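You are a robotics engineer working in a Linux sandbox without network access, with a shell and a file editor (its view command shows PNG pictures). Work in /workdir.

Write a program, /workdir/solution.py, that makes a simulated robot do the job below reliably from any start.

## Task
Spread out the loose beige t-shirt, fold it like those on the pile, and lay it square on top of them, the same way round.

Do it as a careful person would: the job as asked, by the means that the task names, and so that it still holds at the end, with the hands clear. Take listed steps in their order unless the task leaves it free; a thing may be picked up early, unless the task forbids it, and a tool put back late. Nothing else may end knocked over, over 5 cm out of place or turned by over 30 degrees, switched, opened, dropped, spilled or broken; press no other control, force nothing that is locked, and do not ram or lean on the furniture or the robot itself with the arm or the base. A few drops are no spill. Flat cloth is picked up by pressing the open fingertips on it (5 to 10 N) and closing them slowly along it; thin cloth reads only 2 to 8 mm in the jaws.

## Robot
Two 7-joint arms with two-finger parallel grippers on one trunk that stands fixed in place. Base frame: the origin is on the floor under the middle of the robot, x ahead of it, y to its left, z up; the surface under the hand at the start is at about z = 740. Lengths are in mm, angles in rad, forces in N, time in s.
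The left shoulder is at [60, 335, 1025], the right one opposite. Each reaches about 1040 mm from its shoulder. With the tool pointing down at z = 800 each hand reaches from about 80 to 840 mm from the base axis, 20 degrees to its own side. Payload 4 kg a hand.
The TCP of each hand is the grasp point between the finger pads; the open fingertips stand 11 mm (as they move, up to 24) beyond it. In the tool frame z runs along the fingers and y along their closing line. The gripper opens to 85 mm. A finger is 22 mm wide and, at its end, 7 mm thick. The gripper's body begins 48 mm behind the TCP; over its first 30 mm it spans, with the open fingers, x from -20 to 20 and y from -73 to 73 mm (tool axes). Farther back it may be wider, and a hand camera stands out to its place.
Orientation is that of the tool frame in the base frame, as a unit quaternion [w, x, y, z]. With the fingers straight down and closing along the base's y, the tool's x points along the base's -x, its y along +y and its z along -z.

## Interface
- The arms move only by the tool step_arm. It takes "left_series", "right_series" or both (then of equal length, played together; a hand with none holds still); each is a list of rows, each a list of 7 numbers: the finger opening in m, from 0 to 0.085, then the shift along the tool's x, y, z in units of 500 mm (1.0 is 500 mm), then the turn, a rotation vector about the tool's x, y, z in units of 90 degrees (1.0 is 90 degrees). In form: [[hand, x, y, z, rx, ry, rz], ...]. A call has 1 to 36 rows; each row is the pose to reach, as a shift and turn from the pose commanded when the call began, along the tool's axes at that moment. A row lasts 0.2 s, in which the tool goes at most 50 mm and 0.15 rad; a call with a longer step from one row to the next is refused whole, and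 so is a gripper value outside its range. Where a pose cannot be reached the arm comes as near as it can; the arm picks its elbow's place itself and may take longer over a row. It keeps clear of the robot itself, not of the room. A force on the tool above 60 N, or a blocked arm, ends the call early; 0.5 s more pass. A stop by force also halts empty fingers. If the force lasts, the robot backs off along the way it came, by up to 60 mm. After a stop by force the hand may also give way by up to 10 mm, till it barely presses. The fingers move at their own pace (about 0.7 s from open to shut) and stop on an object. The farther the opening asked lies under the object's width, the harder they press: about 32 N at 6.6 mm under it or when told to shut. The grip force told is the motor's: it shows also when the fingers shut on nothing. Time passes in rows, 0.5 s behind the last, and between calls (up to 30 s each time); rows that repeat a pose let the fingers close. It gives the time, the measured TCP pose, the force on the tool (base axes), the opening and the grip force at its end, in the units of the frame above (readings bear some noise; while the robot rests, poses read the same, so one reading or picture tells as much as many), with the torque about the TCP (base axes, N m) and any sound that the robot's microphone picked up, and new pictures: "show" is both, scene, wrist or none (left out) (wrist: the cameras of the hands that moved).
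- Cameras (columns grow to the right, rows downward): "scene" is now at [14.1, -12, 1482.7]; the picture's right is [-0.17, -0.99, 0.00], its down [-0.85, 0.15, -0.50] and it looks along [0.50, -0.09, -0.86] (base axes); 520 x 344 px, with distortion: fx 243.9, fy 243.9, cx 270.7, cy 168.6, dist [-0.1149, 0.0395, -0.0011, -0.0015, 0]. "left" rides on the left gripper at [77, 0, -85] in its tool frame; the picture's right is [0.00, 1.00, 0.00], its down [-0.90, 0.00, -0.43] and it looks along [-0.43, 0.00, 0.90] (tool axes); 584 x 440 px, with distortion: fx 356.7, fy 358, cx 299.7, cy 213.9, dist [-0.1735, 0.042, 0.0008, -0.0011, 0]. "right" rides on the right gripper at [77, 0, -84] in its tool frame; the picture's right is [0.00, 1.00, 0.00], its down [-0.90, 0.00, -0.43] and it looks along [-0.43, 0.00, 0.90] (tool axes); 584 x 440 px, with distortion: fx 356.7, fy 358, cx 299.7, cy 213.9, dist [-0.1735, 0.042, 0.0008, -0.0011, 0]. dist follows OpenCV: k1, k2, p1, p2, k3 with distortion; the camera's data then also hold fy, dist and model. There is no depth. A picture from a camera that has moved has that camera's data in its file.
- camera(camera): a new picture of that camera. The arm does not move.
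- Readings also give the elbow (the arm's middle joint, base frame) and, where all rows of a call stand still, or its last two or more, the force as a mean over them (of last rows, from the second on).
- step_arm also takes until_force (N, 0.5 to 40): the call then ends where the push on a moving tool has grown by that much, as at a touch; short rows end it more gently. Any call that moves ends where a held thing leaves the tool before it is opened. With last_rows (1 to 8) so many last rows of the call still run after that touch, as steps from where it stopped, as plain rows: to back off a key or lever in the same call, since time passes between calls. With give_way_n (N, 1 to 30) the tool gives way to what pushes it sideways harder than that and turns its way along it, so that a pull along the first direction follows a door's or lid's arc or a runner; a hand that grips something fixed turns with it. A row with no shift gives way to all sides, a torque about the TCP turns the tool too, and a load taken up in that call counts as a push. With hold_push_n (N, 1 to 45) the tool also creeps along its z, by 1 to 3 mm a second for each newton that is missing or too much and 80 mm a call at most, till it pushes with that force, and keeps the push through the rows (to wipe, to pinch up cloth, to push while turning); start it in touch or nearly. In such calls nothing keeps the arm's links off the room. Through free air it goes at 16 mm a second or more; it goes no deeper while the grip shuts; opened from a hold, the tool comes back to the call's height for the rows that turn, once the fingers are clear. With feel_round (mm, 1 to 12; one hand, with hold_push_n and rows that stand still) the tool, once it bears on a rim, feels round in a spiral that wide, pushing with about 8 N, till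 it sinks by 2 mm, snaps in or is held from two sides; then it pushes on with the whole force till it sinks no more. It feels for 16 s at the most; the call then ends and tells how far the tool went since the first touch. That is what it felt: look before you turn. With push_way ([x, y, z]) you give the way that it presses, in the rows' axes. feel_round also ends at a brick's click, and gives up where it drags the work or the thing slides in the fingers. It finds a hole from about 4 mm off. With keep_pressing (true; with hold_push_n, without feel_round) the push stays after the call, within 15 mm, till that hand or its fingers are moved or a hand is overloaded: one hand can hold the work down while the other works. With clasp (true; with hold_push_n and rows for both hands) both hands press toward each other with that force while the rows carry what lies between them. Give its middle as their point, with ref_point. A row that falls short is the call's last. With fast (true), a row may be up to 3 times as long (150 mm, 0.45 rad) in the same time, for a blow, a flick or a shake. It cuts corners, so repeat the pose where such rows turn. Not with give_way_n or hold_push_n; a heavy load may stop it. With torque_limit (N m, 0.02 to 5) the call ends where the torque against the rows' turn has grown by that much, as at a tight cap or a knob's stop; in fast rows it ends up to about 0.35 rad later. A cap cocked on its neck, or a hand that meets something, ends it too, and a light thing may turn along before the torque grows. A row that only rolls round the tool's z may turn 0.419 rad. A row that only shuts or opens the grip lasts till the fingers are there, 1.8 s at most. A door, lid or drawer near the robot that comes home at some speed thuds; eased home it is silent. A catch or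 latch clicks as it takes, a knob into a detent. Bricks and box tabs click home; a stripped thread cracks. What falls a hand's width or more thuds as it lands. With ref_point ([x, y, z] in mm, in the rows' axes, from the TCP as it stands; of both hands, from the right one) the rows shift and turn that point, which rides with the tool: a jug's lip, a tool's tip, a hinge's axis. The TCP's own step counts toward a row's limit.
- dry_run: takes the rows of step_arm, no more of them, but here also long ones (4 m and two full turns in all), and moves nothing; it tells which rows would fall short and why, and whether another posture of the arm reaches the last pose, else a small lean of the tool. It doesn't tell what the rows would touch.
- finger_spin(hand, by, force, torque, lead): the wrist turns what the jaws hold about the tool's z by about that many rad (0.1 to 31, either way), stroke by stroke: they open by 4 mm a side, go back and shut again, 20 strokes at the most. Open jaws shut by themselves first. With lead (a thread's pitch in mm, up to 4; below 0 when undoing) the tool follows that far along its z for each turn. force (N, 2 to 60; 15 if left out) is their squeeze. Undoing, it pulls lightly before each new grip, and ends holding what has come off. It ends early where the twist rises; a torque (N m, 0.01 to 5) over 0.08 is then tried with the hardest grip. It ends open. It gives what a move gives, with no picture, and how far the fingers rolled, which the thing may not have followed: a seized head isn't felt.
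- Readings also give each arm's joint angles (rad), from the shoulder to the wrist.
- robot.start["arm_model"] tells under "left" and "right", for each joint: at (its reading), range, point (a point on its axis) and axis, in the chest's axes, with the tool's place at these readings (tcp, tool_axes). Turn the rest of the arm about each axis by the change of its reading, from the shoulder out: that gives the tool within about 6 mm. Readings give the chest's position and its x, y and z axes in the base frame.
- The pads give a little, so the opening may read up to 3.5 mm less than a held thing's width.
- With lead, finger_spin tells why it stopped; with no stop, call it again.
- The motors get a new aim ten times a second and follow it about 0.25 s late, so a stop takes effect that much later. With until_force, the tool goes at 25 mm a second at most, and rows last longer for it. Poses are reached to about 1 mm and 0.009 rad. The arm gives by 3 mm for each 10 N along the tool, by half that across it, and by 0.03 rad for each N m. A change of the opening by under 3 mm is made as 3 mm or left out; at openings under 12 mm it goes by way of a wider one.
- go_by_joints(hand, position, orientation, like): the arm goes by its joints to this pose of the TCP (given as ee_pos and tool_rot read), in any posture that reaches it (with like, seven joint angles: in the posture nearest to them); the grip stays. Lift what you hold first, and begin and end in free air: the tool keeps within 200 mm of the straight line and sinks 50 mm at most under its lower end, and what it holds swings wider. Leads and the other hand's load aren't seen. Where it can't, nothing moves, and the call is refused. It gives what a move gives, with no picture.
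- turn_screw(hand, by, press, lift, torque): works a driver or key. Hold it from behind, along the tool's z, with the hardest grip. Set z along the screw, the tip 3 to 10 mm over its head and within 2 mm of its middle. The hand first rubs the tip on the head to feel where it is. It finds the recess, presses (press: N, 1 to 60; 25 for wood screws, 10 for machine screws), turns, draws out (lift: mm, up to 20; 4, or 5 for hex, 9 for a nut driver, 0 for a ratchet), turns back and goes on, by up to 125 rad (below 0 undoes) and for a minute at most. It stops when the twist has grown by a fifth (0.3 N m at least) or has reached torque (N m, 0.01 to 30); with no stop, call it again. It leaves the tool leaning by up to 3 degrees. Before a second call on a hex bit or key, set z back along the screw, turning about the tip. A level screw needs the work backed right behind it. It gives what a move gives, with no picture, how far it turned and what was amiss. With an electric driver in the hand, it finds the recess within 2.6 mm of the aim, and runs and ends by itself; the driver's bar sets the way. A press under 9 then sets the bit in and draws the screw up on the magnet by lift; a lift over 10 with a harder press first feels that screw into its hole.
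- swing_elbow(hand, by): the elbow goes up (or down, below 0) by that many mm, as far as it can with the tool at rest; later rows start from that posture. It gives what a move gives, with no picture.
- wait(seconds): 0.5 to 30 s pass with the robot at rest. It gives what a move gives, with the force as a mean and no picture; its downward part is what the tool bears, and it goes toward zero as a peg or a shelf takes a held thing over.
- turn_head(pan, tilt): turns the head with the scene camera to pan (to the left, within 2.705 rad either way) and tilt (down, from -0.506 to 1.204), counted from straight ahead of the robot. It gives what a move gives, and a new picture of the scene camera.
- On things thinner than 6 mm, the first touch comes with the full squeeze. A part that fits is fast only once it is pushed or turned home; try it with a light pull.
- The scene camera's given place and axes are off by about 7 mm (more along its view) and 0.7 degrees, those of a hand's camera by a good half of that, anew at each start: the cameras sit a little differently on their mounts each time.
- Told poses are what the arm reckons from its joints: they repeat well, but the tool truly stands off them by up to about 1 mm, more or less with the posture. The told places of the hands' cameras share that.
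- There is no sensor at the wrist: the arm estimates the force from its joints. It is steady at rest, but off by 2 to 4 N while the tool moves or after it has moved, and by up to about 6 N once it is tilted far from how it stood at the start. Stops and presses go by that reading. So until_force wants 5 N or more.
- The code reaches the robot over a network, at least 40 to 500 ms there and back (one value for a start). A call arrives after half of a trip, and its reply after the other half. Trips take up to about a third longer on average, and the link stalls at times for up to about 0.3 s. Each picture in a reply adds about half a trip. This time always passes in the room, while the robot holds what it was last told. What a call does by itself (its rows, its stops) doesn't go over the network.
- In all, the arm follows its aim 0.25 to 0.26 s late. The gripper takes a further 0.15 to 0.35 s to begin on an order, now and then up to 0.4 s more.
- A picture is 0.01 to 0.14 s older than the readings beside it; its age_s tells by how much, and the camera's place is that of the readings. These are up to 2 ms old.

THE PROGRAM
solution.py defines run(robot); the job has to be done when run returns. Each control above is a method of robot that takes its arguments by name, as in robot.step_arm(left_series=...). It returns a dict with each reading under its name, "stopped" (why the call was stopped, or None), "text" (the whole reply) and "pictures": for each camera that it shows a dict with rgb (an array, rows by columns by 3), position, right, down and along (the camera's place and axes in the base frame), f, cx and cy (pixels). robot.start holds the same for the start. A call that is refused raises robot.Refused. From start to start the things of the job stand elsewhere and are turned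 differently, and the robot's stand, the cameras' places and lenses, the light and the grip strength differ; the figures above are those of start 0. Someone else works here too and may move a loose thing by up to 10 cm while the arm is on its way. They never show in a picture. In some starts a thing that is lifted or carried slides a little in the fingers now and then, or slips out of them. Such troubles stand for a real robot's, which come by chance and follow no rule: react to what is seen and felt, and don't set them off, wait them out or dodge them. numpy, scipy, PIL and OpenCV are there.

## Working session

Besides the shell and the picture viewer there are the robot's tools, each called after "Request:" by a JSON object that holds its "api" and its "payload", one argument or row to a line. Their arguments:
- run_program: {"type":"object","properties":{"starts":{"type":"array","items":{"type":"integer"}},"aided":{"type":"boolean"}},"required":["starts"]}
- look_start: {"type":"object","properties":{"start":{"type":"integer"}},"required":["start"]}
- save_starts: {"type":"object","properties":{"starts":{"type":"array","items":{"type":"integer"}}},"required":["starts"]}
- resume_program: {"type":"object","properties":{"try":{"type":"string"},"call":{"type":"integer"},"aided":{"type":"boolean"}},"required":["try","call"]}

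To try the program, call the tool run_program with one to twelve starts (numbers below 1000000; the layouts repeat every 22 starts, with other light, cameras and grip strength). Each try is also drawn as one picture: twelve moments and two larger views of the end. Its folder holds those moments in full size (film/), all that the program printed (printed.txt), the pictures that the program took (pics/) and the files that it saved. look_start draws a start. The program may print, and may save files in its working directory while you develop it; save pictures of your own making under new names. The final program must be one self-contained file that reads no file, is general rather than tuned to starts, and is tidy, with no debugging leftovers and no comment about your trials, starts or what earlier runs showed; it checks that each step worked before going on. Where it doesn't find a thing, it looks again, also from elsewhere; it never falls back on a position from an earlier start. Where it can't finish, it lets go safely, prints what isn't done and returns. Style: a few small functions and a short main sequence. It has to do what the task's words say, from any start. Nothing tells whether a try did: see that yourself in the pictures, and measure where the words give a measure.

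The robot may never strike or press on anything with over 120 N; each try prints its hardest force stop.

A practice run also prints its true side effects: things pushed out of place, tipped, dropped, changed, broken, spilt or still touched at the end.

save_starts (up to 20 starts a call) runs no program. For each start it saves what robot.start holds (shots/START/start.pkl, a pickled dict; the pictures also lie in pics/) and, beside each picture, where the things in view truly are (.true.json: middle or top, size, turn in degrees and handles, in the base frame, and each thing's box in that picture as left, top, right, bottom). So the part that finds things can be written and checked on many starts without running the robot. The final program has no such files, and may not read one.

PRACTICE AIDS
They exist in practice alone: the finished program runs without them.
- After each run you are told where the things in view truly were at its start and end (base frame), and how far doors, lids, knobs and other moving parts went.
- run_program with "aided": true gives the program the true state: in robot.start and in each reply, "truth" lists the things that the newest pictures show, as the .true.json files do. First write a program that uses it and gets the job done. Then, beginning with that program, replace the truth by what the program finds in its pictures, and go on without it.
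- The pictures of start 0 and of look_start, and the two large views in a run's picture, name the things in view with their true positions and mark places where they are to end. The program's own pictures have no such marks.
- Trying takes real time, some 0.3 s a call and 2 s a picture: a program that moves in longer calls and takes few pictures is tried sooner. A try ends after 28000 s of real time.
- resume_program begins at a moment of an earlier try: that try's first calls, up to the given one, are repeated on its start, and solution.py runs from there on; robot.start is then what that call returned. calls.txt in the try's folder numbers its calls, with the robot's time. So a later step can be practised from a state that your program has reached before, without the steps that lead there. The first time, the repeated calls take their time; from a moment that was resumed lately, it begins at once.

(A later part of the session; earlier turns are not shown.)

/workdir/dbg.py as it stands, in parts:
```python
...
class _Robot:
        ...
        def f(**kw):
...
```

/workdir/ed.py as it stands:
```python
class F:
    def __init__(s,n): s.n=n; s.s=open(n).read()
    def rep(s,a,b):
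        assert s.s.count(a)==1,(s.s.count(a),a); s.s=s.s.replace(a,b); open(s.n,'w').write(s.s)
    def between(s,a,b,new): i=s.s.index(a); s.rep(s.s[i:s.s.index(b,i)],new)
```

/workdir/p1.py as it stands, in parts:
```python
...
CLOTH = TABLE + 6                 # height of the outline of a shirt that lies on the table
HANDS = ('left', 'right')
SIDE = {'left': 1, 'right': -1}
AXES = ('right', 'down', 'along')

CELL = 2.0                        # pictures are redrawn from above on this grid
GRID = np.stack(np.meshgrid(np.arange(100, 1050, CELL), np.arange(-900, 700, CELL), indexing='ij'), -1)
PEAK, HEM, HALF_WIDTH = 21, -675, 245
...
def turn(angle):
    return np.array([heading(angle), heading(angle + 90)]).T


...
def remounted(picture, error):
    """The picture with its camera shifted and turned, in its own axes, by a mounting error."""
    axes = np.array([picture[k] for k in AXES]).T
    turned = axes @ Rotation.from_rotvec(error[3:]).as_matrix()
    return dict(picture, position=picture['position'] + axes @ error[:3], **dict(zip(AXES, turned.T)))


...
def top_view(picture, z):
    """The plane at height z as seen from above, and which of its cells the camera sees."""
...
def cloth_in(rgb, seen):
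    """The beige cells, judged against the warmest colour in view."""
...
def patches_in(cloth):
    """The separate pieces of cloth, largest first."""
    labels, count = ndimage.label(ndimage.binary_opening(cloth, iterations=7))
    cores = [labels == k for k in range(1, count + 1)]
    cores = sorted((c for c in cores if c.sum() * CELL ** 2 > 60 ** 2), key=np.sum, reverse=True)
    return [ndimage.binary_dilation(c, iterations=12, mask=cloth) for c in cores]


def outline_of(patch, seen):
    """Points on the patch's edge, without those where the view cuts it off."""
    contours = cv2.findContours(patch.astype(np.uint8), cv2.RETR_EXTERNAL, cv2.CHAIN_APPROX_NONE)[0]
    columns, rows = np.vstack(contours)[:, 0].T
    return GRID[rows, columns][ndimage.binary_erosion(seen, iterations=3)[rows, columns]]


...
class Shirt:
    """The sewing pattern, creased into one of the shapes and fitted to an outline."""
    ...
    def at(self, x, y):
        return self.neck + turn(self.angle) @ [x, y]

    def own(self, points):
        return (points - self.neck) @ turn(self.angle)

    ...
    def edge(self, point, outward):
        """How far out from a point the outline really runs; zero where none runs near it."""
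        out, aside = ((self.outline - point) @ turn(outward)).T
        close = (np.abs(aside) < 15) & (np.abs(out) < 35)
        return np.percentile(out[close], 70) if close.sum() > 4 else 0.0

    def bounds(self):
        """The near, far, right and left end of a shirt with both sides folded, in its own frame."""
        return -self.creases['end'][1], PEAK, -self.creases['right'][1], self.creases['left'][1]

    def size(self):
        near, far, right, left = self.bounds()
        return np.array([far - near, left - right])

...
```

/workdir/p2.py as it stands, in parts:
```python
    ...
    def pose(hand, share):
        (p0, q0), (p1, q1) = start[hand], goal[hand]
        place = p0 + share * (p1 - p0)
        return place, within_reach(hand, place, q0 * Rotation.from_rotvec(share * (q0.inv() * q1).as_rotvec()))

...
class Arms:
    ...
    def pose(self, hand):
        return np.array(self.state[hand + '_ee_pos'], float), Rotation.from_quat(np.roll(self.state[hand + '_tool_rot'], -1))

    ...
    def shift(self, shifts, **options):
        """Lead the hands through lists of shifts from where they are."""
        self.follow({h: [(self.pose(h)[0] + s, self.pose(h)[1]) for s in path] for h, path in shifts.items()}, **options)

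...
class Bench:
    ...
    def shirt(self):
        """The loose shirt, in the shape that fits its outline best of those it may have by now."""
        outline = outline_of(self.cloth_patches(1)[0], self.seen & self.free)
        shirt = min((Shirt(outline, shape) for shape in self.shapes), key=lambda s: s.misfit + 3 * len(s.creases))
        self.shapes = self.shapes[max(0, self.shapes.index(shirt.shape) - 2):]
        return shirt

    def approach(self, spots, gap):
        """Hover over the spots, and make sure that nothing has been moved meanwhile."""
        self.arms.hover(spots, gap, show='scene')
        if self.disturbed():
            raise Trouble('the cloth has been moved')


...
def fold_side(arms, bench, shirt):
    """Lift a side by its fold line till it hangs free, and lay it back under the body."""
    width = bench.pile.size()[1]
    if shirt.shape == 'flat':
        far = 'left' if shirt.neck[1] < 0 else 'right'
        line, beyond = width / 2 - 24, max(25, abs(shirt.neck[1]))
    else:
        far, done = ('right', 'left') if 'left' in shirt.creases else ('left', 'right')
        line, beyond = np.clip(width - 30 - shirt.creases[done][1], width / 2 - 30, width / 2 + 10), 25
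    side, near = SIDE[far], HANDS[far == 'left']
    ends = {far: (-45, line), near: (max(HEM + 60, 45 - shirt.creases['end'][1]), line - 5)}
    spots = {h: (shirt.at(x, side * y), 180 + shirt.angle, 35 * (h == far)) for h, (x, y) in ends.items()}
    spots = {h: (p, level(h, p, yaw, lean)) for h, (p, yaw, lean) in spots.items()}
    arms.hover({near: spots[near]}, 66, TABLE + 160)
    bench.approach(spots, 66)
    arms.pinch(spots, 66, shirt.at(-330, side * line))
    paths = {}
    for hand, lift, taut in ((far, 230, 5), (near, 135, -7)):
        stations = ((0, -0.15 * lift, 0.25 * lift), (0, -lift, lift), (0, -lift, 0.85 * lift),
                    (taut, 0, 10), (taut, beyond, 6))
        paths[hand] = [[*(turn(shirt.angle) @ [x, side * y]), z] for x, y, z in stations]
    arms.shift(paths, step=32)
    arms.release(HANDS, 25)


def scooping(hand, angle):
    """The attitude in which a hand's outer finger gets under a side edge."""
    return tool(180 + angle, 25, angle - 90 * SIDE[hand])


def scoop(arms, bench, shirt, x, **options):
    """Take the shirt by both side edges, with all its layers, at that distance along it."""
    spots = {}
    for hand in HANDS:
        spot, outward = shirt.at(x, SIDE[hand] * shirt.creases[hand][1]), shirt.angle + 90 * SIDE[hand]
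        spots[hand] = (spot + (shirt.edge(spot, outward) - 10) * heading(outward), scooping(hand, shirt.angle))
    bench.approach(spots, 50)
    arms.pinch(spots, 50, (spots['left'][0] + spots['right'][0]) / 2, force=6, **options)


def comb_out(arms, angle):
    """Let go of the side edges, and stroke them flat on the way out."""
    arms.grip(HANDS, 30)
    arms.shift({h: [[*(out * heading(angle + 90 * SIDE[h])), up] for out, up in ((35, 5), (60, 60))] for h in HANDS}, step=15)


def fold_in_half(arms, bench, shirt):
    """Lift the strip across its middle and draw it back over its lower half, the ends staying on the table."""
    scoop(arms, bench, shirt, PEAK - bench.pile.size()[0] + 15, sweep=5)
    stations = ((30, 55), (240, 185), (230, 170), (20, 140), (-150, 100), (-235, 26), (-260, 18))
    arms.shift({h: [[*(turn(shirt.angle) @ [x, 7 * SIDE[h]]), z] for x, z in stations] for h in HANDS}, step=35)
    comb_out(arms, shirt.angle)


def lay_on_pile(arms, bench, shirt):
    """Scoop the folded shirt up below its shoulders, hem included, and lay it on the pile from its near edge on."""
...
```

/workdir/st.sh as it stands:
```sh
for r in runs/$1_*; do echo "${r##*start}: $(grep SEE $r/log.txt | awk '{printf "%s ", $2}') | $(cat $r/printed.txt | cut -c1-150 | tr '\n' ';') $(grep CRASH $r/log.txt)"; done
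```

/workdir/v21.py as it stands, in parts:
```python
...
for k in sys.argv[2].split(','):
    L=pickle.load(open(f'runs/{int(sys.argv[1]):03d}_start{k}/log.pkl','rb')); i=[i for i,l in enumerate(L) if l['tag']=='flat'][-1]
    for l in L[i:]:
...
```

View /workdir/pics/s.png

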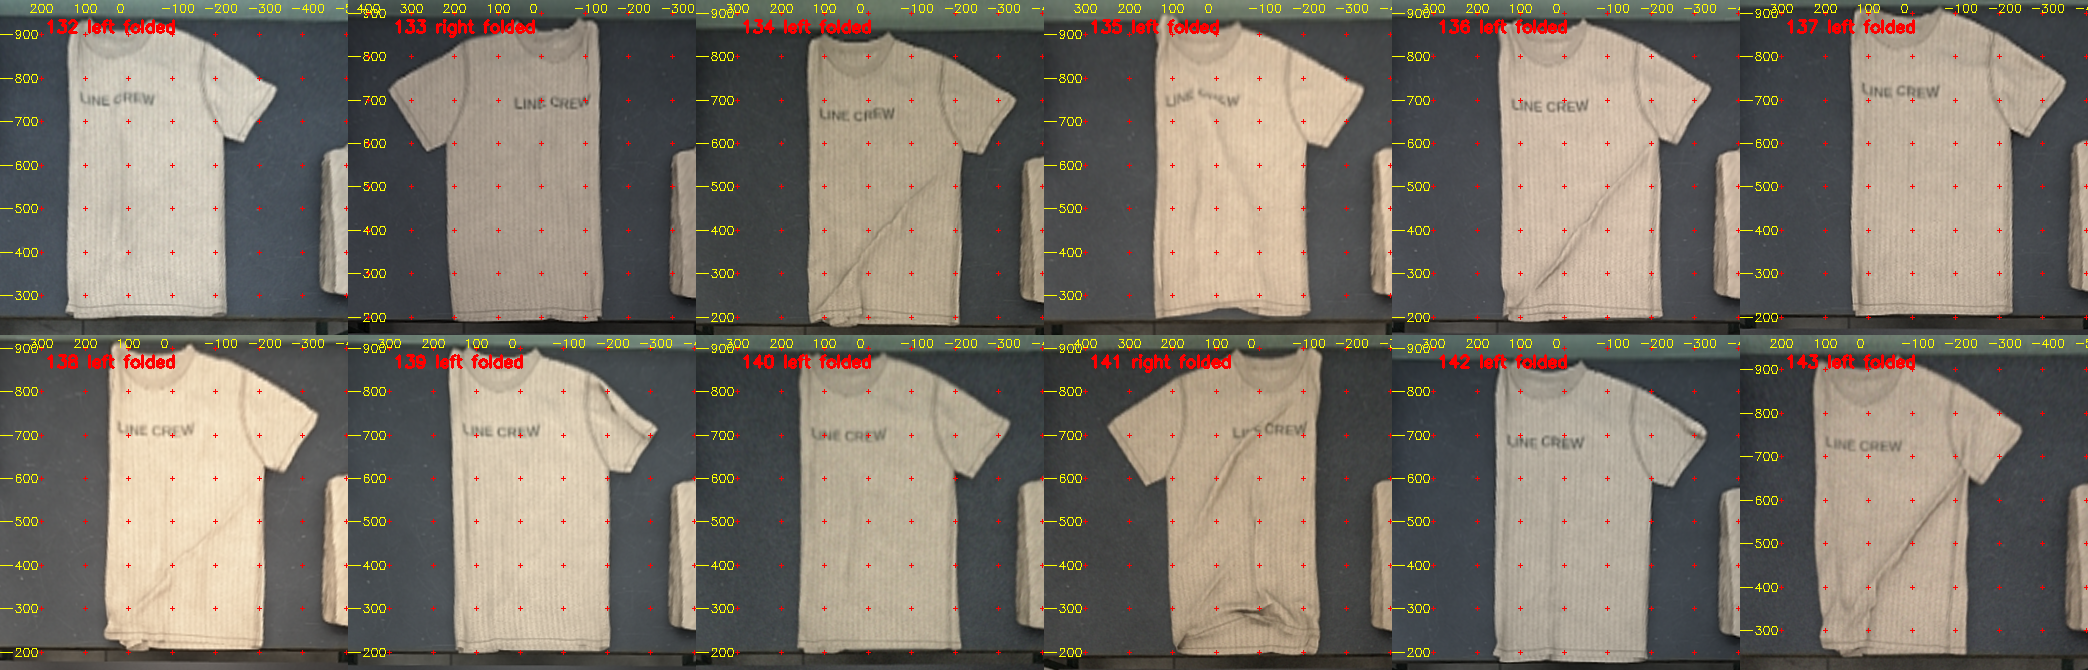

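```bash
cd /workdir && cat > v22.py <<'E'
import sys,glob,pickle,re
exec(open('p1.py').read())
np.set_printoptions(precision=0,suppress=True,linewidth=200)
for run in sys.argv[1:]:
  for r in sorted(glob.glob(f'runs/{run}_*')):
    L=[l for l in pickle.load(open(r+'/log.pkl','rb')) if l['tag']=='strip']
    if not L: continue
    l=L[0]; p=l['pictures']['scene']
    p=remounted(dict(p,camera='scene',**{k:np.array(p[k],float) for k in('position',)+AXES}),l['errors']['scene'])
    rgb,seen=top_view(p,CLOTH); patch=patches_in(cloth_in(rgb,seen))[0]
    s=Shirt(outline_of(patch,seen),'strip')
    out=[]
    for h in HANDS:
        w=s.creases[h][1]
        out.append(np.array([s.edge(s.at(x,SIDE[h]*w),s.angle+90*SIDE[h]) for x in(-60,-150,-240,-325,-420,-510,-600)]))
    print(r[5:],round(s.misfit,1),np.array([s.creases[h][1] for h in HANDS]),*out,'deficit',np.array([(o[0]+o[-1])/2-o[3] for o in out]))
E
python v22.py 033 030
```

```text
033_start132 3.6 [134. 131.] [ 2.  2. -1. -2. -0.  1.  2.] [ 7. -1. -4. -4. -3. -0.  9.] deficit [ 4. 11.]
033_start133 3.2 [139. 126.] [ 7.  0. -4. -2. -0.  1. -1.] [ 2.  1. -1. -1. -1.  2. -2.] deficit [5. 1.]
033_start134 3.8 [133. 132.] [ 5. -1. -4.  0.  0.  2.  2.] [12.  0. -4. -5. -3.  1.  5.] deficit [ 3. 14.]
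033_start135 4.0 [132. 132.] [ 3.  0. -1. -2. -3.  0.  3.] [ 8. -3. -4. -3.  0. -1.  4.] deficit [5. 9.]
033_start136 3.9 [140. 125.] [ 3. -0. -3.  0.  1.  0.  1.] [ 5.  2. -3. -4. -4.  1.  6.] deficit [ 2. 10.]
033_start137 3.2 [141. 120.] [ 5. -1. -4. -0.  1.  0. -0.] [ 9. -0. -3. -3. -2.  3.  3.] deficit [3. 9.]
033_start138 4.1 [132. 137.] [-0. -0. -3.  3.  2.  2. -7.] [ 9.  1. -4. -6. -3.  1.  4.] deficit [-6. 12.]
033_start139 3.5 [142. 129.] [ 6.  1. -3. -2. -1. -2. -2.] [ 6. -4. -3. -2. -3. -0.  0.] deficit [4. 5.]
033_start140 3.0 [141. 127.] [ 3.  1. -2. -2. -0. -3.  0.] [ 6. -1. -3. -4. -2.  0. -3.] deficit [4. 6.]
033_start141 4.8 [139. 131.] [ 8.  4. -2. -5. -3. -3. -3.] [10.  0. -2. -3. -3. -5. -2.] deficit [7. 7.]
033_start142 4.2 [131. 133.] [ 3. -0. -2.  0.  2. -2. -3.] [ 9.  2. -2. -4. -6. -4.  3.] deficit [-0. 10.]
033_start143 7.7 [141. 112.] [ 5. -0. -4. -3. -0.  0. -9.] [ 20.   7.  -6. -14. -13.  -4.   4.] deficit [ 1. 26.]
030_start111 4.1 [130. 140.] [ 4.  1. -2. -1.  0. -0.  3.] [ 2.  1. -2.  0.  3.  2. -5.] deficit [ 4. -2.]
030_start112 2.7 [138. 132.] [ 3. -0. -2. -1.  1. -0.  0.] [ 5. -2. -3. -1.  0. -0.  1.] deficit [3. 4.]
030_start114 7.7 [110. 155.] [ 24.   4.  -4.  -9. -13.  -6.   9.] [ 6.  0. -2. -3. -4. -2. -5.] deficit [26.  3.]
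030_start116 4.5 [131. 137.] [ 4.  1. -3. -2. -1.  1. -2.] [ 7.  1. -2. -2. -3. -2.  2.] deficit [3. 6.]
030_start117 4.4 [152. 123.] [-2.  1. -2. -0.  1.  3. -0.] [ 4. -2. -3. -2. -2.  1.  6.] deficit [-1.  7.]
030_start118 4.9 [131. 135.] [ 1. -2. -1.  3.  2.  3.  3.] [ 6. -1. -4. -5. -3.  2.  9.] deficit [-1. 13.]
030_start121 4.1 [143. 130.] [ 3. -2. -5.  2.  5.  1.  0.] [ 6. -1. -4. -3. -1.  2.  3.] deficit [-0.  7.]
030_start25 4.4 [138. 128.] [-0.  0.  0.  2.  2.  3.  6.] [ 3. -3. -1. -1. -1.  1.  6.] deficit [0. 6.]
030_start27 3.6 [130. 138.] [ 3. -0. -2.  0.  2.  4.  3.] [ 3. -4. -2. -1.  1.  2.  3.] deficit [3. 4.]
030_start32 3.7 [136. 129.] [ 1.  1. -1. -1.  3.  5.  6.] [ 1. -3. -1.  1.  0.  2.  6.] deficit [4. 3.]
030_start56 3.7 [131. 139.] [ 3.  1. -0.  1.  1. -2. -1.] [ 3.  1. -2.  0. -2. -2.  1.] deficit [0. 2.]
030_start87 4.8 [134. 136.] [ 4.  0. -3. -1.  2.  2. -0.] [ 6. -1. -3. -2. -0.  1.  7.] deficit [3. 9.]
```

```bash
cd /workdir && grep -E "lay_on_pile|SEE folded" runs/033_start142/log.txt | sed 's/J\[[^]]*\]//g' | cut -c1-150; python - <<'E'
import re,glob
T={132:(464,-597),133:(420,-446),134:(421,-498),135:(463,-501),136:(418,-495),137:(421,-498),138:(421,-498),139:(417,-488),140:(422,-496),141:(421,-393),142:(422,-480)}
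P=[[469, -594], [419, -444], [419, -494], [469, -494], [419, -494], [419, -494], [419, -494], [419, -494], [419, -494], [419, -394], [419, -494], [469, -594]]
for k,t in T.items():
    L=open(f'runs/033_start{k}/log.txt').read().split('\n')
    l=[x for x in L if 'lay_on_pile.carry' in x][-1]
    a=[list(map(int,v)) for v in re.findall(r'[lr]:\[(-?\d+), (-?\d+), (-?\d+)\]',l)]
    p=P[k%22]; f=[x for x in L if x.startswith('SEE folded')][0]
    print(k,'hands mid y-pile',(a[0][1]+a[1][1])/2-p[1],'true mid',t[1]-p[1],'dx',a[0][0]-a[1][0],'pile est',f[f.index('pile'):],p)
E
```

```text
SEE folded 3.5 [587.4   7.5] -0.9 {'left': 133, 'right': 141, 'end': 349} far 900.0 top 764.0 pile [ 423.  -491.1] [361.6 281.7] 0.6
[110] lay_on_pile.from_above t=269.0 real=4 l:[560, 480, 1120] F[-1, 1, 2] g30.4  r:[361, -491, 1264] F[-2, 2, 0] g0.0  
[111] lay_on_pile.from_above t=272.3 real=4 l:[560, 480, 1120] F[-1, 1, 2] g30.4  r:[363, 6, 1259] F[-2, 0, 0] g0.0  
[112] lay_on_pile.scoop.approach.hover t=275.4 real=4 l:[498, 140, 816] F[0, -1, 0] g50.4  r:[499, -128, 816] F[-2, 1, 1] g49.9  
[113] lay_on_pile.scoop.pinch.press.hover t=277.1 real=12 l:[500, 142, 780] F[0, 2, 2] g50.4  r:[496, -129, 779] F[-2, 2, 1] g49.9  
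[114] lay_on_pile.scoop.pinch.press.grip t=278.5 real=23 l:[500, 139, 775] F[-2, 1, 2] g50.4  r:[496, -126, 771] F[-4, -2, 8] g50.4  
[115] lay_on_pile.scoop.pinch.shift t=279.8 real=17 l:[500, 116, 774] F[0, 0, 1] g50.4  r:[497, -103, 771] F[-1, 0, 0] g49.9  
[116] lay_on_pile.scoop.pinch.grip t=285.9 real=83 l:[500, 114, 769] F[-1, 2, 8] g26.0  r:[497, -101, 767] F[-2, -2, 8] g28.3  
[117] lay_on_pile.scoop.pinch.grip t=288.3 real=49 l:[500, 109, 770] F[-1, -4, 10] g8.1  r:[497, -97, 767] F[-2, 1, 9] g4.7  
[118] lay_on_pile.scoop.pinch.release.grip t=291.3 real=62 l:[500, 109, 770] F[-1, -3, 11] g8.1  r:[497, -97, 769] F[-2, 2, 3] g50.7  
[119] lay_on_pile.scoop.pinch.release.shift t=292.1 real=13 l:[500, 109, 770] F[-1, -4, 11] g8.1  r:[497, -99, 808] F[-2, 0, 0] g50.4  
[120] lay_on_pile.scoop.pinch.hover t=292.9 real=11 l:[500, 109, 770] F[-1, -4, 10] g8.1  r:[496, -119, 815] F[-2, 3, -1] g50.4  
[121] lay_on_pile.scoop.pinch.press.hover t=294.6 real=25 l:[500, 109, 770] F[-1, -4, 10] g8.1  r:[496, -119, 779] F[-1, 3, 3] g50.4  
[122] lay_on_pile.scoop.pinch.press.grip t=296.0 real=25 l:[500, 109, 770] F[-1, -4, 10] g8.1  r:[496, -119, 771] F[-3, 1, 3] g50.4  
[123] lay_on_pile.scoop.pinch.shift t=297.1 real=21 l:[500, 109, 770] F[-1, -4, 10] g8.1  r:[497, -101, 771] F[-3, -7, 11] g51.2  
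[124] lay_on_pile.scoop.pinch.grip t=299.6 real=44 l:[500, 109, 770] F[-1, -3, 10] g8.1  r:[497, -98, 769] F[-1, -3, 10] g26.8  
[125] lay_on_pile.scoop.pinch.grip t=305.2 real=128 l:[500, 109, 770] F[-1, -4, 10] g8.1  r:[497, -95, 766] F[-3, 1, 11] g7.5  
[126] lay_on_pile.carry t=310.4 real=91 l:[322, 118, 1117] F[0, 1, 1] g7.5  r:[318, -99, 1116] F[-1, 2, 0] g6.8  
[127] lay_on_pile.carry t=318.2 real=109 l:[496, -380, 816] F[-1, -1, 4] g7.5  r:[500, -599, 812] F[-2, -1, 3] g6.8  
[128] lay_on_pile.comb_out.grip t=319.6 real=14 l:[496, -379, 812] F[-1, 0, 3] g29.6  r:[500, -598, 811] F[-2, 0, 2] g29.9  
[129] lay_on_pile.comb_out.shift t=321.8 real=15 l:[495, -319, 871] F[0, 0, 1] g29.6  r:[500, -658, 871] F[-2, 1, -1] g29.9  
132 hands mid y-pile 3.5 true mid -3 dx -1 pile est pile [ 470.4 -591.6] [361. 280.] 0.7 [469, -594]
133 hands mid y-pile -1.5 true mid -2 dx -6 pile est pile [ 420.  -442.3] [360.8 280.1] 0.7 [419, -444]
134 hands mid y-pile 3.5 true mid -4 dx -2 pile est pile [ 420.9 -492.4] [363.1 281.8] 0.7 [419, -494]
135 hands mid y-pile -0.5 true mid -7 dx -3 pile est pile [ 471.9 -491.2] [361.1 280.2] 0.7 [469, -494]
136 hands mid y-pile 1.5 true mid -1 dx -6 pile est pile [ 420.7 -492.1] [363. 282.] 0.7 [419, -494]
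137 hands mid y-pile 0.5 true mid -4 dx -2 pile est pile [ 421.  -492.7] [360.2 279.4] 0.9 [419, -494]
138 hands mid y-pile -0.5 true mid -4 dx -7 pile est pile [ 420.9 -493.8] [364.4 282.7] 0.6 [419, -494]
139 hands mid y-pile -1.5 true mid 6 dx -4 pile est pile [ 418.1 -494.3] [364.5 282.7] 0.7 [419, -494]
140 hands mid y-pile 2.0 true mid -2 dx -3 pile est pile [ 422.  -490.6] [361.9 281.8] 0.7 [419, -494]
141 hands mid y-pile 1.5 true mid 1 dx -7 pile est pile [ 420.5 -393.3] [360.2 280.3] 0.7 [419, -394]
142 hands mid y-pile 4.5 true mid 14 dx -4 pile est pile [ 423.  -491.1] [361.6 281.7] 0.6 [419, -494]
```

```bash
cd /workdir && python - <<'E'
import re,glob
import numpy as np
for r in sorted(glob.glob('runs/033_*')):
    L=open(r+'/log.txt').read().split('\n'); o=[]
    for i,l in enumerate(L):
        if '] fold_side.shift' in l:
            def g(l):
                a=np.array([list(map(int,v)) for v in re.findall(r'[lr]:\[(-?\d+), (-?\d+), (-?\d+)\] F\[(-?\d+), (-?\d+), (-?\d+)',l)]); return a[np.argsort(-a[:,0])]
            a,b,c,e=g(L[i-1]),g(l),g(L[i+1]),g(L[i-4])
            o.append(f"hover {e[0,0]-e[1,0]} grip {a[0,0]-a[1,0]} end {b[0,0]-b[1,0]} Fx {b[:,3]} rel {c[:,3]} Fz {b[:,5]}")
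    print(r[-3:],' | '.join(o))
E
```

```text
132 hover 565 grip 573 end 583 Fx [-3  2] rel [-1  0] Fz [3 2] | hover 566 grip 574 end 584 Fx [1 0] rel [ 1 -2] Fz [4 7]
133 hover 565 grip 571 end 582 Fx [0 2] rel [0 1] Fz [4 2] | hover 563 grip 572 end 583 Fx [1 0] rel [2 0] Fz [4 5]
134 hover 565 grip 571 end 583 Fx [-3  1] rel [-2  0] Fz [4 3] | hover 566 grip 572 end 583 Fx [-1 -1] rel [-1 -1] Fz [4 6]
135 hover 567 grip 575 end 585 Fx [-2  2] rel [1 0] Fz [7 2] | hover 564 grip 574 end 585 Fx [2 3] rel [1 2] Fz [6 5]
136 hover 565 grip 572 end 582 Fx [-3  2] rel [-2  0] Fz [6 5] | hover 566 grip 573 end 584 Fx [-2  0] rel [-1 -1] Fz [ 5 10]
137 hover 566 grip 574 end 586 Fx [1 1] rel [ 2 -1] Fz [2 2] | hover 566 grip 573 end 584 Fx [-3  3] rel [-1  2] Fz [5 2]
138 hover 565 grip 573 end 583 Fx [0 2] rel [1 0] Fz [2 4] | hover 567 grip 573 end 584 Fx [0 1] rel [-1 -1] Fz [5 5]
139 hover 566 grip 573 end 584 Fx [-3  0] rel [ 0 -1] Fz [4 4] | hover 567 grip 573 end 584 Fx [0 0] rel [-1 -1] Fz [3 7]
140 hover 566 grip 573 end 584 Fx [-2  3] rel [-1  2] Fz [3 7] | hover 567 grip 574 end 584 Fx [-2  1] rel [0 0] Fz [4 4]
141 hover 566 grip 573 end 584 Fx [0 1] rel [ 0 -1] Fz [3 5] | hover 565 grip 573 end 582 Fx [-3  2] rel [-2  0] Fz [3 6]
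142 hover 566 grip 571 end 583 Fx [-2  2] rel [-1 -2] Fz [4 3] | hover 564 grip 573 end 583 Fx [-3  1] rel [-2  0] Fz [4 4]
143 hover 566 grip 574 end 583 Fx [0 2] rel [0 2] Fz [4 3] | hover 566 grip 574 end 584 Fx [-1  0] rel [-2  0] Fz [2 3]
```

```bash
cd /workdir && python - <<'E'
from ed import F
f=F('p1.py')
f.rep('''    def bounds(self):''','''    def side(self, hand, x):
        """How far from the middle line a folded side really lies, at that distance along the shirt."""
        crease = self.creases[hand][1]
        return crease + self.edge(self.at(x, SIDE[hand] * crease), self.angle + 90 * SIDE[hand])

    def bounds(self):''')
f=F('p2.py')
f.between('''    spots = {}
    for hand in HANDS:
        spot, outward''','''    bench.approach(spots, 50)''','''    spots = {h: (shirt.at(x, SIDE[h] * (shirt.side(h, x) - 10)), scooping(h, shirt.angle)) for h in HANDS}
''')
f.between('''    scoop(arms, bench, shirt, PEAK''','''    comb_out(arms, shirt.angle)


def lay''','''    scoop(arms, bench, shirt, PEAK - bench.pile.size()[0] + 15, sweep=5, enough=1.8)
    held = np.array([SIDE[h] * shirt.own(arms.pose(h)[0][:2])[1] for h in HANDS])
    straight = np.array([(shirt.side(h, -60) + shirt.side(h, HEM + 75)) / 2 - 18 for h in HANDS])
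    taut = straight - held + max(0, 13 - np.sum(straight - held)) / 2
    stations = ((30, 55), (240, 185), (230, 170), (20, 140), (-150, 100), (-235, 26), (-260, 18))
    arms.shift({h: [[*(turn(shirt.angle) @ [x, SIDE[h] * y]), z] for x, z in stations] for h, y in zip(HANDS, taut)}, step=35)
''')
f.rep('"""Lift the strip across its middle and draw it back over its lower half, the ends staying on the table."""','"""Lift the strip across its middle, in line with its ends, and draw it back over its lower half."""')
f.rep("((far, 230, 5), (near, 135, -7))","((far, 230, 9), (near, 135, -12))")
E
cat p1.py p2.py dbg.py > solution.py && cp p2.py p2_034.py && python mock.py | tail -3; grep -E "CRASH|SEE|fold_in_half.shift" /tmp/m/log.txt | cut -c1-150
```

```text
SEE heaped 4.1 [613.7  20.9] 0.8 {'hem': 333, 'sleeve': 172} far 900.0 top 768.0 pile [ 424.2 -498.3] [357.9 297.6] -0.2
SEE heaped 4.8 [821.5   5.7] -1.3 {'hem': 331, 'sleeve': 185} far 900.0 top 768.0 pile [ 424.2 -498.3] [357.9 297.6] -0.2
SEE hem up 8.0 [826.5  -0.9] 2.9 {'hem': 326} far 900.0 top 768.0 pile [ 424.2 -498.3] [357.9 297.6] -0.2
SEE flat 7.2 [813.1 -19.3] 0.6 {'end': 631} far 900.0 top 768.0 pile [ 424.2 -498.3] [357.9 297.6] -0.2
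SEE flat 6.5 [839.8 -12.5] 1.1 {'end': 660} far 900.0 top 768.0 pile [ 424.2 -498.3] [357.9 297.6] -0.2
SEE left folded 4.4 [840.5  -7.4] 0.6 {'left': 130, 'end': 660} far 900.0 top 768.0 pile [ 424.2 -498.3] [357.9 297.6] -0.2
SEE strip 5.6 [840.3  -7.5] 0.8 {'left': 128, 'right': 143, 'end': 665} far 900.0 top 768.0 pile [ 424.2 -498.3] [357.9 297.6] -0.2
[102] fold_in_half.shift t=162.4 real=0 l:[257, 99, 797] F[0, 0, 0] g4 J[0, 0, 0, 0] r:[260, -155, 797] F[0, 0, 0] g4 J[0, 0, 0, 0] 
SEE folded 4.3 [640.   -6.1] 0.5 {'left': 134, 'right': 159, 'end': 344} far 900.0 top 768.0 pile [ 424.2 -498.3] [357.9 297.6] -0.2
```

Request:
{"api": "run_program", "payload": {
  "starts": [144,145,146,147,148,149,150,151,152,153,154,165]
}}

```text
start 144: the program ran to its end; ended at 340 s after 137 calls; force stops 0; side effects: none; picture: runs/034_start144/film.png
truly, at the start (base frame, mm): beige t-shirt middle [475.0, 16.0, 745.0], its own corners (two of the hem, then the upper outer ends) [[498.0, 350.0, 748.0], [719.0, -95.0, 742.0], [436.0, -146.0, 752.0], [543.0, 337.0, 741.0]], the middle of its top edge [663.0, -29.0, 742.0], 54% lying open; folded beige t-shirt middle [419.0, -494.0, 769.0], turned -89.0 degrees; folded beige t-shirt middle [436.0, -489.0, 749.0], turned -91.0 degrees
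truly, at the end (base frame, mm): beige t-shirt middle [422.0, -493.0, 793.0], its own corners (two of the hem, then the upper outer ends) [[540.0, -408.0, 782.0], [537.0, -543.0, 792.0], [504.0, -432.0, 801.0], [483.0, -538.0, 788.0]], the middle of its top edge [591.0, -483.0, 781.0], 29% lying open; folded beige t-shirt middle [419.0, -494.0, 769.0], turned -89.0 degrees; blue laundry tote middle [695.0, 550.0, 782.0], turned 0.0 degrees; folded beige t-shirt middle [436.0, -489.0, 749.0], turned -91.0 degrees

start 145: the program ran to its end; ended at 343 s after 130 calls; force stops 0; side effects: none; picture: runs/034_start145/film.png
truly, at the start (base frame, mm): beige t-shirt middle [508.0, -30.0, 745.0], its own corners (two of the hem, then the upper outer ends) [[510.0, 305.0, 748.0], [758.0, -125.0, 742.0], [480.0, -194.0, 752.0], [556.0, 295.0, 741.0]], the middle of its top edge [699.0, -63.0, 742.0], 54% lying open; folded beige t-shirt middle [419.0, -544.0, 769.0], turned -89.0 degrees; folded beige t-shirt middle [436.0, -539.0, 749.0], turned -91.0 degrees
truly, at the end (base frame, mm): beige t-shirt middle [420.0, -546.0, 793.0], its own corners (two of the hem, then the upper outer ends) [[550.0, -469.0, 783.0], [530.0, -592.0, 791.0], [504.0, -478.0, 798.0], [489.0, -595.0, 789.0]], the middle of its top edge [581.0, -542.0, 781.0], 27% lying open; blue laundry tote middle [695.0, 500.0, 782.0], turned 0.0 degrees; folded beige t-shirt middle [419.0, -544.0, 769.0], turned -89.0 degrees; folded beige t-shirt middle [436.0, -539.0, 749.0], turned -91.0 degrees

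start 146: the program ran to its end; ended at 391 s after 130 calls; force stops 0; side effects: none; picture: runs/034_start146/film.png
truly, at the start (base frame, mm): beige t-shirt middle [476.0, -42.0, 745.0], its own corners (two of the hem, then the upper outer ends) [[471.0, 292.0, 748.0], [728.0, -133.0, 742.0], [451.0, -207.0, 752.0], [517.0, 283.0, 741.0]], the middle of its top edge [667.0, -72.0, 742.0], 54% lying open; folded beige t-shirt middle [419.0, -544.0, 769.0], turned -89.0 degrees; folded beige t-shirt middle [436.0, -539.0, 749.0], turned -91.0 degrees
truly, at the end (base frame, mm): beige t-shirt middle [419.0, -548.0, 792.0], its own corners (two of the hem, then the upper outer ends) [[522.0, -474.0, 781.0], [553.0, -598.0, 785.0], [501.0, -499.0, 801.0], [480.0, -601.0, 789.0]], the middle of its top edge [589.0, -542.0, 781.0], 28% lying open; blue laundry tote middle [695.0, 500.0, 782.0], turned 0.0 degrees; folded beige t-shirt middle [419.0, -544.0, 769.0], turned -89.0 degrees; folded beige t-shirt middle [436.0, -539.0, 749.0], turned -91.0 degrees

start 147: the program ran to its end; ended at 353 s after 130 calls; force stops 0; side effects: none; picture: runs/034_start147/film.png
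truly, at the start (base frame, mm): beige t-shirt middle [480.0, 132.0, 745.0], its own corners (two of the hem, then the upper outer ends) [[422.0, 461.0, 748.0], [744.0, 84.0, 742.0], [483.0, -35.0, 752.0], [468.0, 460.0, 741.0]], the middle of its top edge [674.0, 134.0, 742.0], 54% lying open; folded beige t-shirt middle [419.0, -394.0, 769.0], turned -89.0 degrees; folded beige t-shirt middle [436.0, -389.0, 749.0], turned -91.0 degrees
truly, at the end (base frame, mm): beige t-shirt middle [423.0, -396.0, 793.0], its own corners (two of the hem, then the upper outer ends) [[550.0, -330.0, 781.0], [541.0, -444.0, 789.0], [505.0, -340.0, 800.0], [491.0, -447.0, 800.0]], the middle of its top edge [588.0, -393.0, 781.0], 27% lying open; folded beige t-shirt middle [419.0, -394.0, 769.0], turned -89.0 degrees; folded beige t-shirt middle [436.0, -389.0, 749.0], turned -91.0 degrees; blue laundry tote middle [695.0, 650.0, 782.0], turned 0.0 degrees

start 148: the program ran to its end; ended at 362 s after 130 calls; force stops 0; side effects: none; picture: runs/034_start148/film.png
truly, at the start (base frame, mm): beige t-shirt middle [432.0, 19.0, 745.0], its own corners (two of the hem, then the upper outer ends) [[444.0, 353.0, 748.0], [679.0, -84.0, 742.0], [398.0, -145.0, 752.0], [489.0, 341.0, 741.0]], the middle of its top edge [621.0, -20.0, 742.0], 54% lying open; blue laundry tote middle [695.0, 550.0, 782.0], turned 0.0 degrees; folded beige t-shirt middle [419.0, -494.0, 769.0], turned -89.0 degrees; folded beige t-shirt middle [436.0, -489.0, 749.0], turned -91.0 degrees
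truly, at the end (base frame, mm): beige t-shirt middle [420.0, -499.0, 793.0], its own corners (two of the hem, then the upper outer ends) [[555.0, -428.0, 782.0], [545.0, -547.0, 791.0], [503.0, -476.0, 807.0], [496.0, -547.0, 802.0]], the middle of its top edge [590.0, -507.0, 781.0], 28% lying open; folded beige t-shirt middle [419.0, -494.0, 769.0], turned -89.0 degrees; blue laundry tote middle [695.0, 550.0, 782.0], turned 0.0 degrees; folded beige t-shirt middle [436.0, -489.0, 749.0], turned -91.0 degrees

start 149: the program ran to its end; ended at 397 s after 148 calls; force stops 0; side effects: none; picture: runs/034_start149/film.png
truly, at the start (base frame, mm): beige t-shirt middle [500.0, 26.0, 745.0], its own corners (two of the hem, then the upper outer ends) [[517.0, 360.0, 748.0], [746.0, -80.0, 742.0], [465.0, -137.0, 752.0], [562.0, 348.0, 741.0]], the middle of its top edge [689.0, -16.0, 742.0], 54% lying open; folded beige t-shirt middle [419.0, -494.0, 769.0], turned -89.0 degrees; folded beige t-shirt middle [436.0, -489.0, 749.0], turned -91.0 degrees
truly, at the end (base frame, mm): beige t-shirt middle [416.0, -497.0, 793.0], its own corners (two of the hem, then the upper outer ends) [[538.0, -439.0, 792.0], [532.0, -569.0, 787.0], [495.0, -446.0, 795.0], [508.0, -516.0, 795.0]], the middle of its top edge [582.0, -490.0, 782.0], 28% lying open; folded beige t-shirt middle [419.0, -494.0, 769.0], turned -89.0 degrees; blue laundry tote middle [695.0, 550.0, 782.0], turned 0.0 degrees; folded beige t-shirt middle [436.0, -489.0, 749.0], turned -91.0 degrees
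lay_on_pile: a hand does not hold all layers; looking again

start 150: the program ran to its end; ended at 345 s after 131 calls; force stops 0; side effects: none; picture: runs/034_start150/film.png
truly, at the start (base frame, mm): beige t-shirt middle [490.0, -95.0, 745.0], its own corners (two of the hem, then the upper outer ends) [[515.0, 238.0, 748.0], [733.0, -208.0, 742.0], [450.0, -258.0, 752.0], [560.0, 225.0, 741.0]], the middle of its top edge [678.0, -142.0, 742.0], 54% lying open; folded beige t-shirt middle [469.0, -594.0, 769.0], turned -89.0 degrees; folded beige t-shirt middle [486.0, -589.0, 749.0], turned -91.0 degrees
truly, at the end (base frame, mm): beige t-shirt middle [469.0, -601.0, 794.0], its own corners (two of the hem, then the upper outer ends) [[605.0, -527.0, 784.0], [594.0, -668.0, 792.0], [547.0, -545.0, 807.0], [540.0, -650.0, 791.0]], the middle of its top edge [635.0, -587.0, 781.0], 28% lying open; folded beige t-shirt middle [469.0, -594.0, 769.0], turned -89.0 degrees; folded beige t-shirt middle [486.0, -589.0, 749.0], turned -91.0 degrees; blue laundry tote middle [745.0, 450.0, 782.0], turned 0.0 degrees

start 151: the program ran to its end; ended at 348 s after 130 calls; force stops 0; side effects: none; picture: runs/034_start151/film.png
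truly, at the start (base frame, mm): beige t-shirt middle [446.0, 62.0, 745.0], its own corners (two of the hem, then the upper outer ends) [[457.0, 396.0, 748.0], [693.0, -40.0, 742.0], [413.0, -102.0, 752.0], [502.0, 385.0, 741.0]], the middle of its top edge [635.0, 23.0, 742.0], 54% lying open; folded beige t-shirt middle [419.0, -494.0, 769.0], turned -89.0 degrees; folded beige t-shirt middle [436.0, -489.0, 749.0], turned -91.0 degrees
truly, at the end (base frame, mm): beige t-shirt middle [415.0, -494.0, 793.0], its own corners (two of the hem, then the upper outer ends) [[539.0, -434.0, 784.0], [527.0, -550.0, 783.0], [489.0, -438.0, 799.0], [480.0, -561.0, 798.0]], the middle of its top edge [587.0, -486.0, 781.0], 27% lying open; folded beige t-shirt middle [419.0, -494.0, 769.0], turned -89.0 degrees; blue laundry tote middle [695.0, 550.0, 782.0], turned 0.0 degrees; folded beige t-shirt middle [436.0, -489.0, 749.0], turned -91.0 degrees

start 152: the program ran to its end; ended at 365 s after 130 calls; force stops 0; side effects: none; picture: runs/034_start152/film.png
truly, at the start (base frame, mm): beige t-shirt middle [491.0, -41.0, 745.0], its own corners (two of the hem, then the upper outer ends) [[486.0, 293.0, 748.0], [743.0, -131.0, 742.0], [466.0, -206.0, 752.0], [532.0, 284.0, 741.0]], the middle of its top edge [682.0, -70.0, 742.0], 54% lying open; folded beige t-shirt middle [419.0, -544.0, 769.0], turned -89.0 degrees; folded beige t-shirt middle [436.0, -539.0, 749.0], turned -91.0 degrees; blue laundry tote middle [695.0, 500.0, 782.0], turned 0.0 degrees
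truly, at the end (base frame, mm): beige t-shirt middle [424.0, -527.0, 796.0], its own corners (two of the hem, then the upper outer ends) [[545.0, -438.0, 781.0], [510.0, -604.0, 781.0], [502.0, -475.0, 797.0], [474.0, -595.0, 798.0]], the middle of its top edge [588.0, -534.0, 781.0], 27% lying open; blue laundry tote middle [695.0, 500.0, 782.0], turned 0.0 degrees; folded beige t-shirt middle [419.0, -544.0, 769.0], turned -89.0 degrees; folded beige t-shirt middle [436.0, -539.0, 749.0], turned -91.0 degrees

start 153: the program ran to its end; ended at 342 s after 130 calls; force stops 0; side effects: none; picture: runs/034_start153/film.png
truly, at the start (base frame, mm): beige t-shirt middle [448.0, 28.0, 745.0], its own corners (two of the hem, then the upper outer ends) [[490.0, 359.0, 748.0], [685.0, -97.0, 742.0], [400.0, -133.0, 752.0], [534.0, 344.0, 741.0]], the middle of its top edge [633.0, -29.0, 742.0], 54% lying open; folded beige t-shirt middle [419.0, -494.0, 769.0], turned -89.0 degrees; folded beige t-shirt middle [436.0, -489.0, 749.0], turned -91.0 degrees
truly, at the end (base frame, mm): beige t-shirt middle [421.0, -497.0, 793.0], its own corners (two of the hem, then the upper outer ends) [[549.0, -436.0, 781.0], [552.0, -576.0, 782.0], [493.0, -430.0, 800.0], [487.0, -547.0, 792.0]], the middle of its top edge [585.0, -501.0, 781.0], 28% lying open; folded beige t-shirt middle [419.0, -494.0, 769.0], turned -89.0 degrees; blue laundry tote middle [695.0, 550.0, 782.0], turned 0.0 degrees; folded beige t-shirt middle [436.0, -489.0, 749.0], turned -91.0 degrees

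start 154: the program ran to its end; ended at 362 s after 131 calls; force stops 0; side effects: none; picture: runs/034_start154/film.png
truly, at the start (base frame, mm): beige t-shirt middle [467.0, -50.0, 745.0], its own corners (two of the hem, then the upper outer ends) [[486.0, 284.0, 748.0], [712.0, -157.0, 742.0], [431.0, -213.0, 752.0], [531.0, 272.0, 741.0]], the middle of its top edge [656.0, -93.0, 742.0], 54% lying open; blue laundry tote middle [745.0, 450.0, 782.0], turned 0.0 degrees; folded beige t-shirt middle [469.0, -594.0, 769.0], turned -89.0 degrees
truly, at the end (base frame, mm): beige t-shirt middle [472.0, -597.0, 793.0], its own corners (two of the hem, then the upper outer ends) [[606.0, -532.0, 793.0], [597.0, -653.0, 787.0], [530.0, -550.0, 796.0], [530.0, -646.0, 787.0]], the middle of its top edge [642.0, -591.0, 781.0], 29% lying open; folded beige t-shirt middle [469.0, -594.0, 769.0], turned -89.0 degrees; folded beige t-shirt middle [486.0, -589.0, 749.0], turned -91.0 degrees; blue laundry tote middle [745.0, 450.0, 782.0], turned 0.0 degrees

start 165: the program ran to its end; ended at 354 s after 137 calls; force stops 0; side effects: none; picture: runs/034_start165/film.png
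truly, at the start (base frame, mm): beige t-shirt middle [466.0, -101.0, 745.0], its own corners (two of the hem, then the upper outer ends) [[487.0, 233.0, 748.0], [711.0, -210.0, 742.0], [429.0, -264.0, 752.0], [532.0, 220.0, 741.0]], the middle of its top edge [655.0, -145.0, 742.0], 54% lying open; folded beige t-shirt middle [469.0, -594.0, 769.0], turned -89.0 degrees; folded beige t-shirt middle [486.0, -589.0, 749.0], turned -91.0 degrees; blue laundry tote middle [745.0, 450.0, 782.0], turned 0.0 degrees
truly, at the end (base frame, mm): beige t-shirt middle [471.0, -596.0, 793.0], its own corners (two of the hem, then the upper outer ends) [[591.0, -516.0, 781.0], [606.0, -671.0, 781.0], [536.0, -533.0, 793.0], [516.0, -660.0, 789.0]], the middle of its top edge [633.0, -593.0, 781.0], 27% lying open; folded beige t-shirt middle [469.0, -594.0, 769.0], turned -89.0 degrees; folded beige t-shirt middle [486.0, -589.0, 749.0], turned -91.0 degrees; blue laundry tote middle [745.0, 450.0, 782.0], turned 0.0 degrees
```

```bash
cd /workdir; sh st.sh 034; python tg.py 34 "check_pile.from_above:right:0" p-230,230,-200,200 1.05 4
```

```text
144: heaped heaped hem flat flat left strip folded  |  
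145: heaped heaped hem flat flat left strip folded  |  
146: heaped heaped hem flat flat left strip folded  |  
147: heaped heaped hem flat flat right strip folded  |  
148: heaped heaped hem flat flat left strip folded  |  
149: heaped heaped hem flat flat left strip folded folded  | lay_on_pile: a hand does not hold all layers; looking again; 
150: heaped heaped hem flat flat left strip folded  |  
151: heaped heaped hem flat flat left strip folded  |  
152: heaped heaped hem flat flat left strip folded  |  
153: heaped heaped hem flat flat left strip folded  |  
154: heaped heaped hem flat flat left strip folded  |  
165: heaped heaped hem flat flat left strip folded  |  
```

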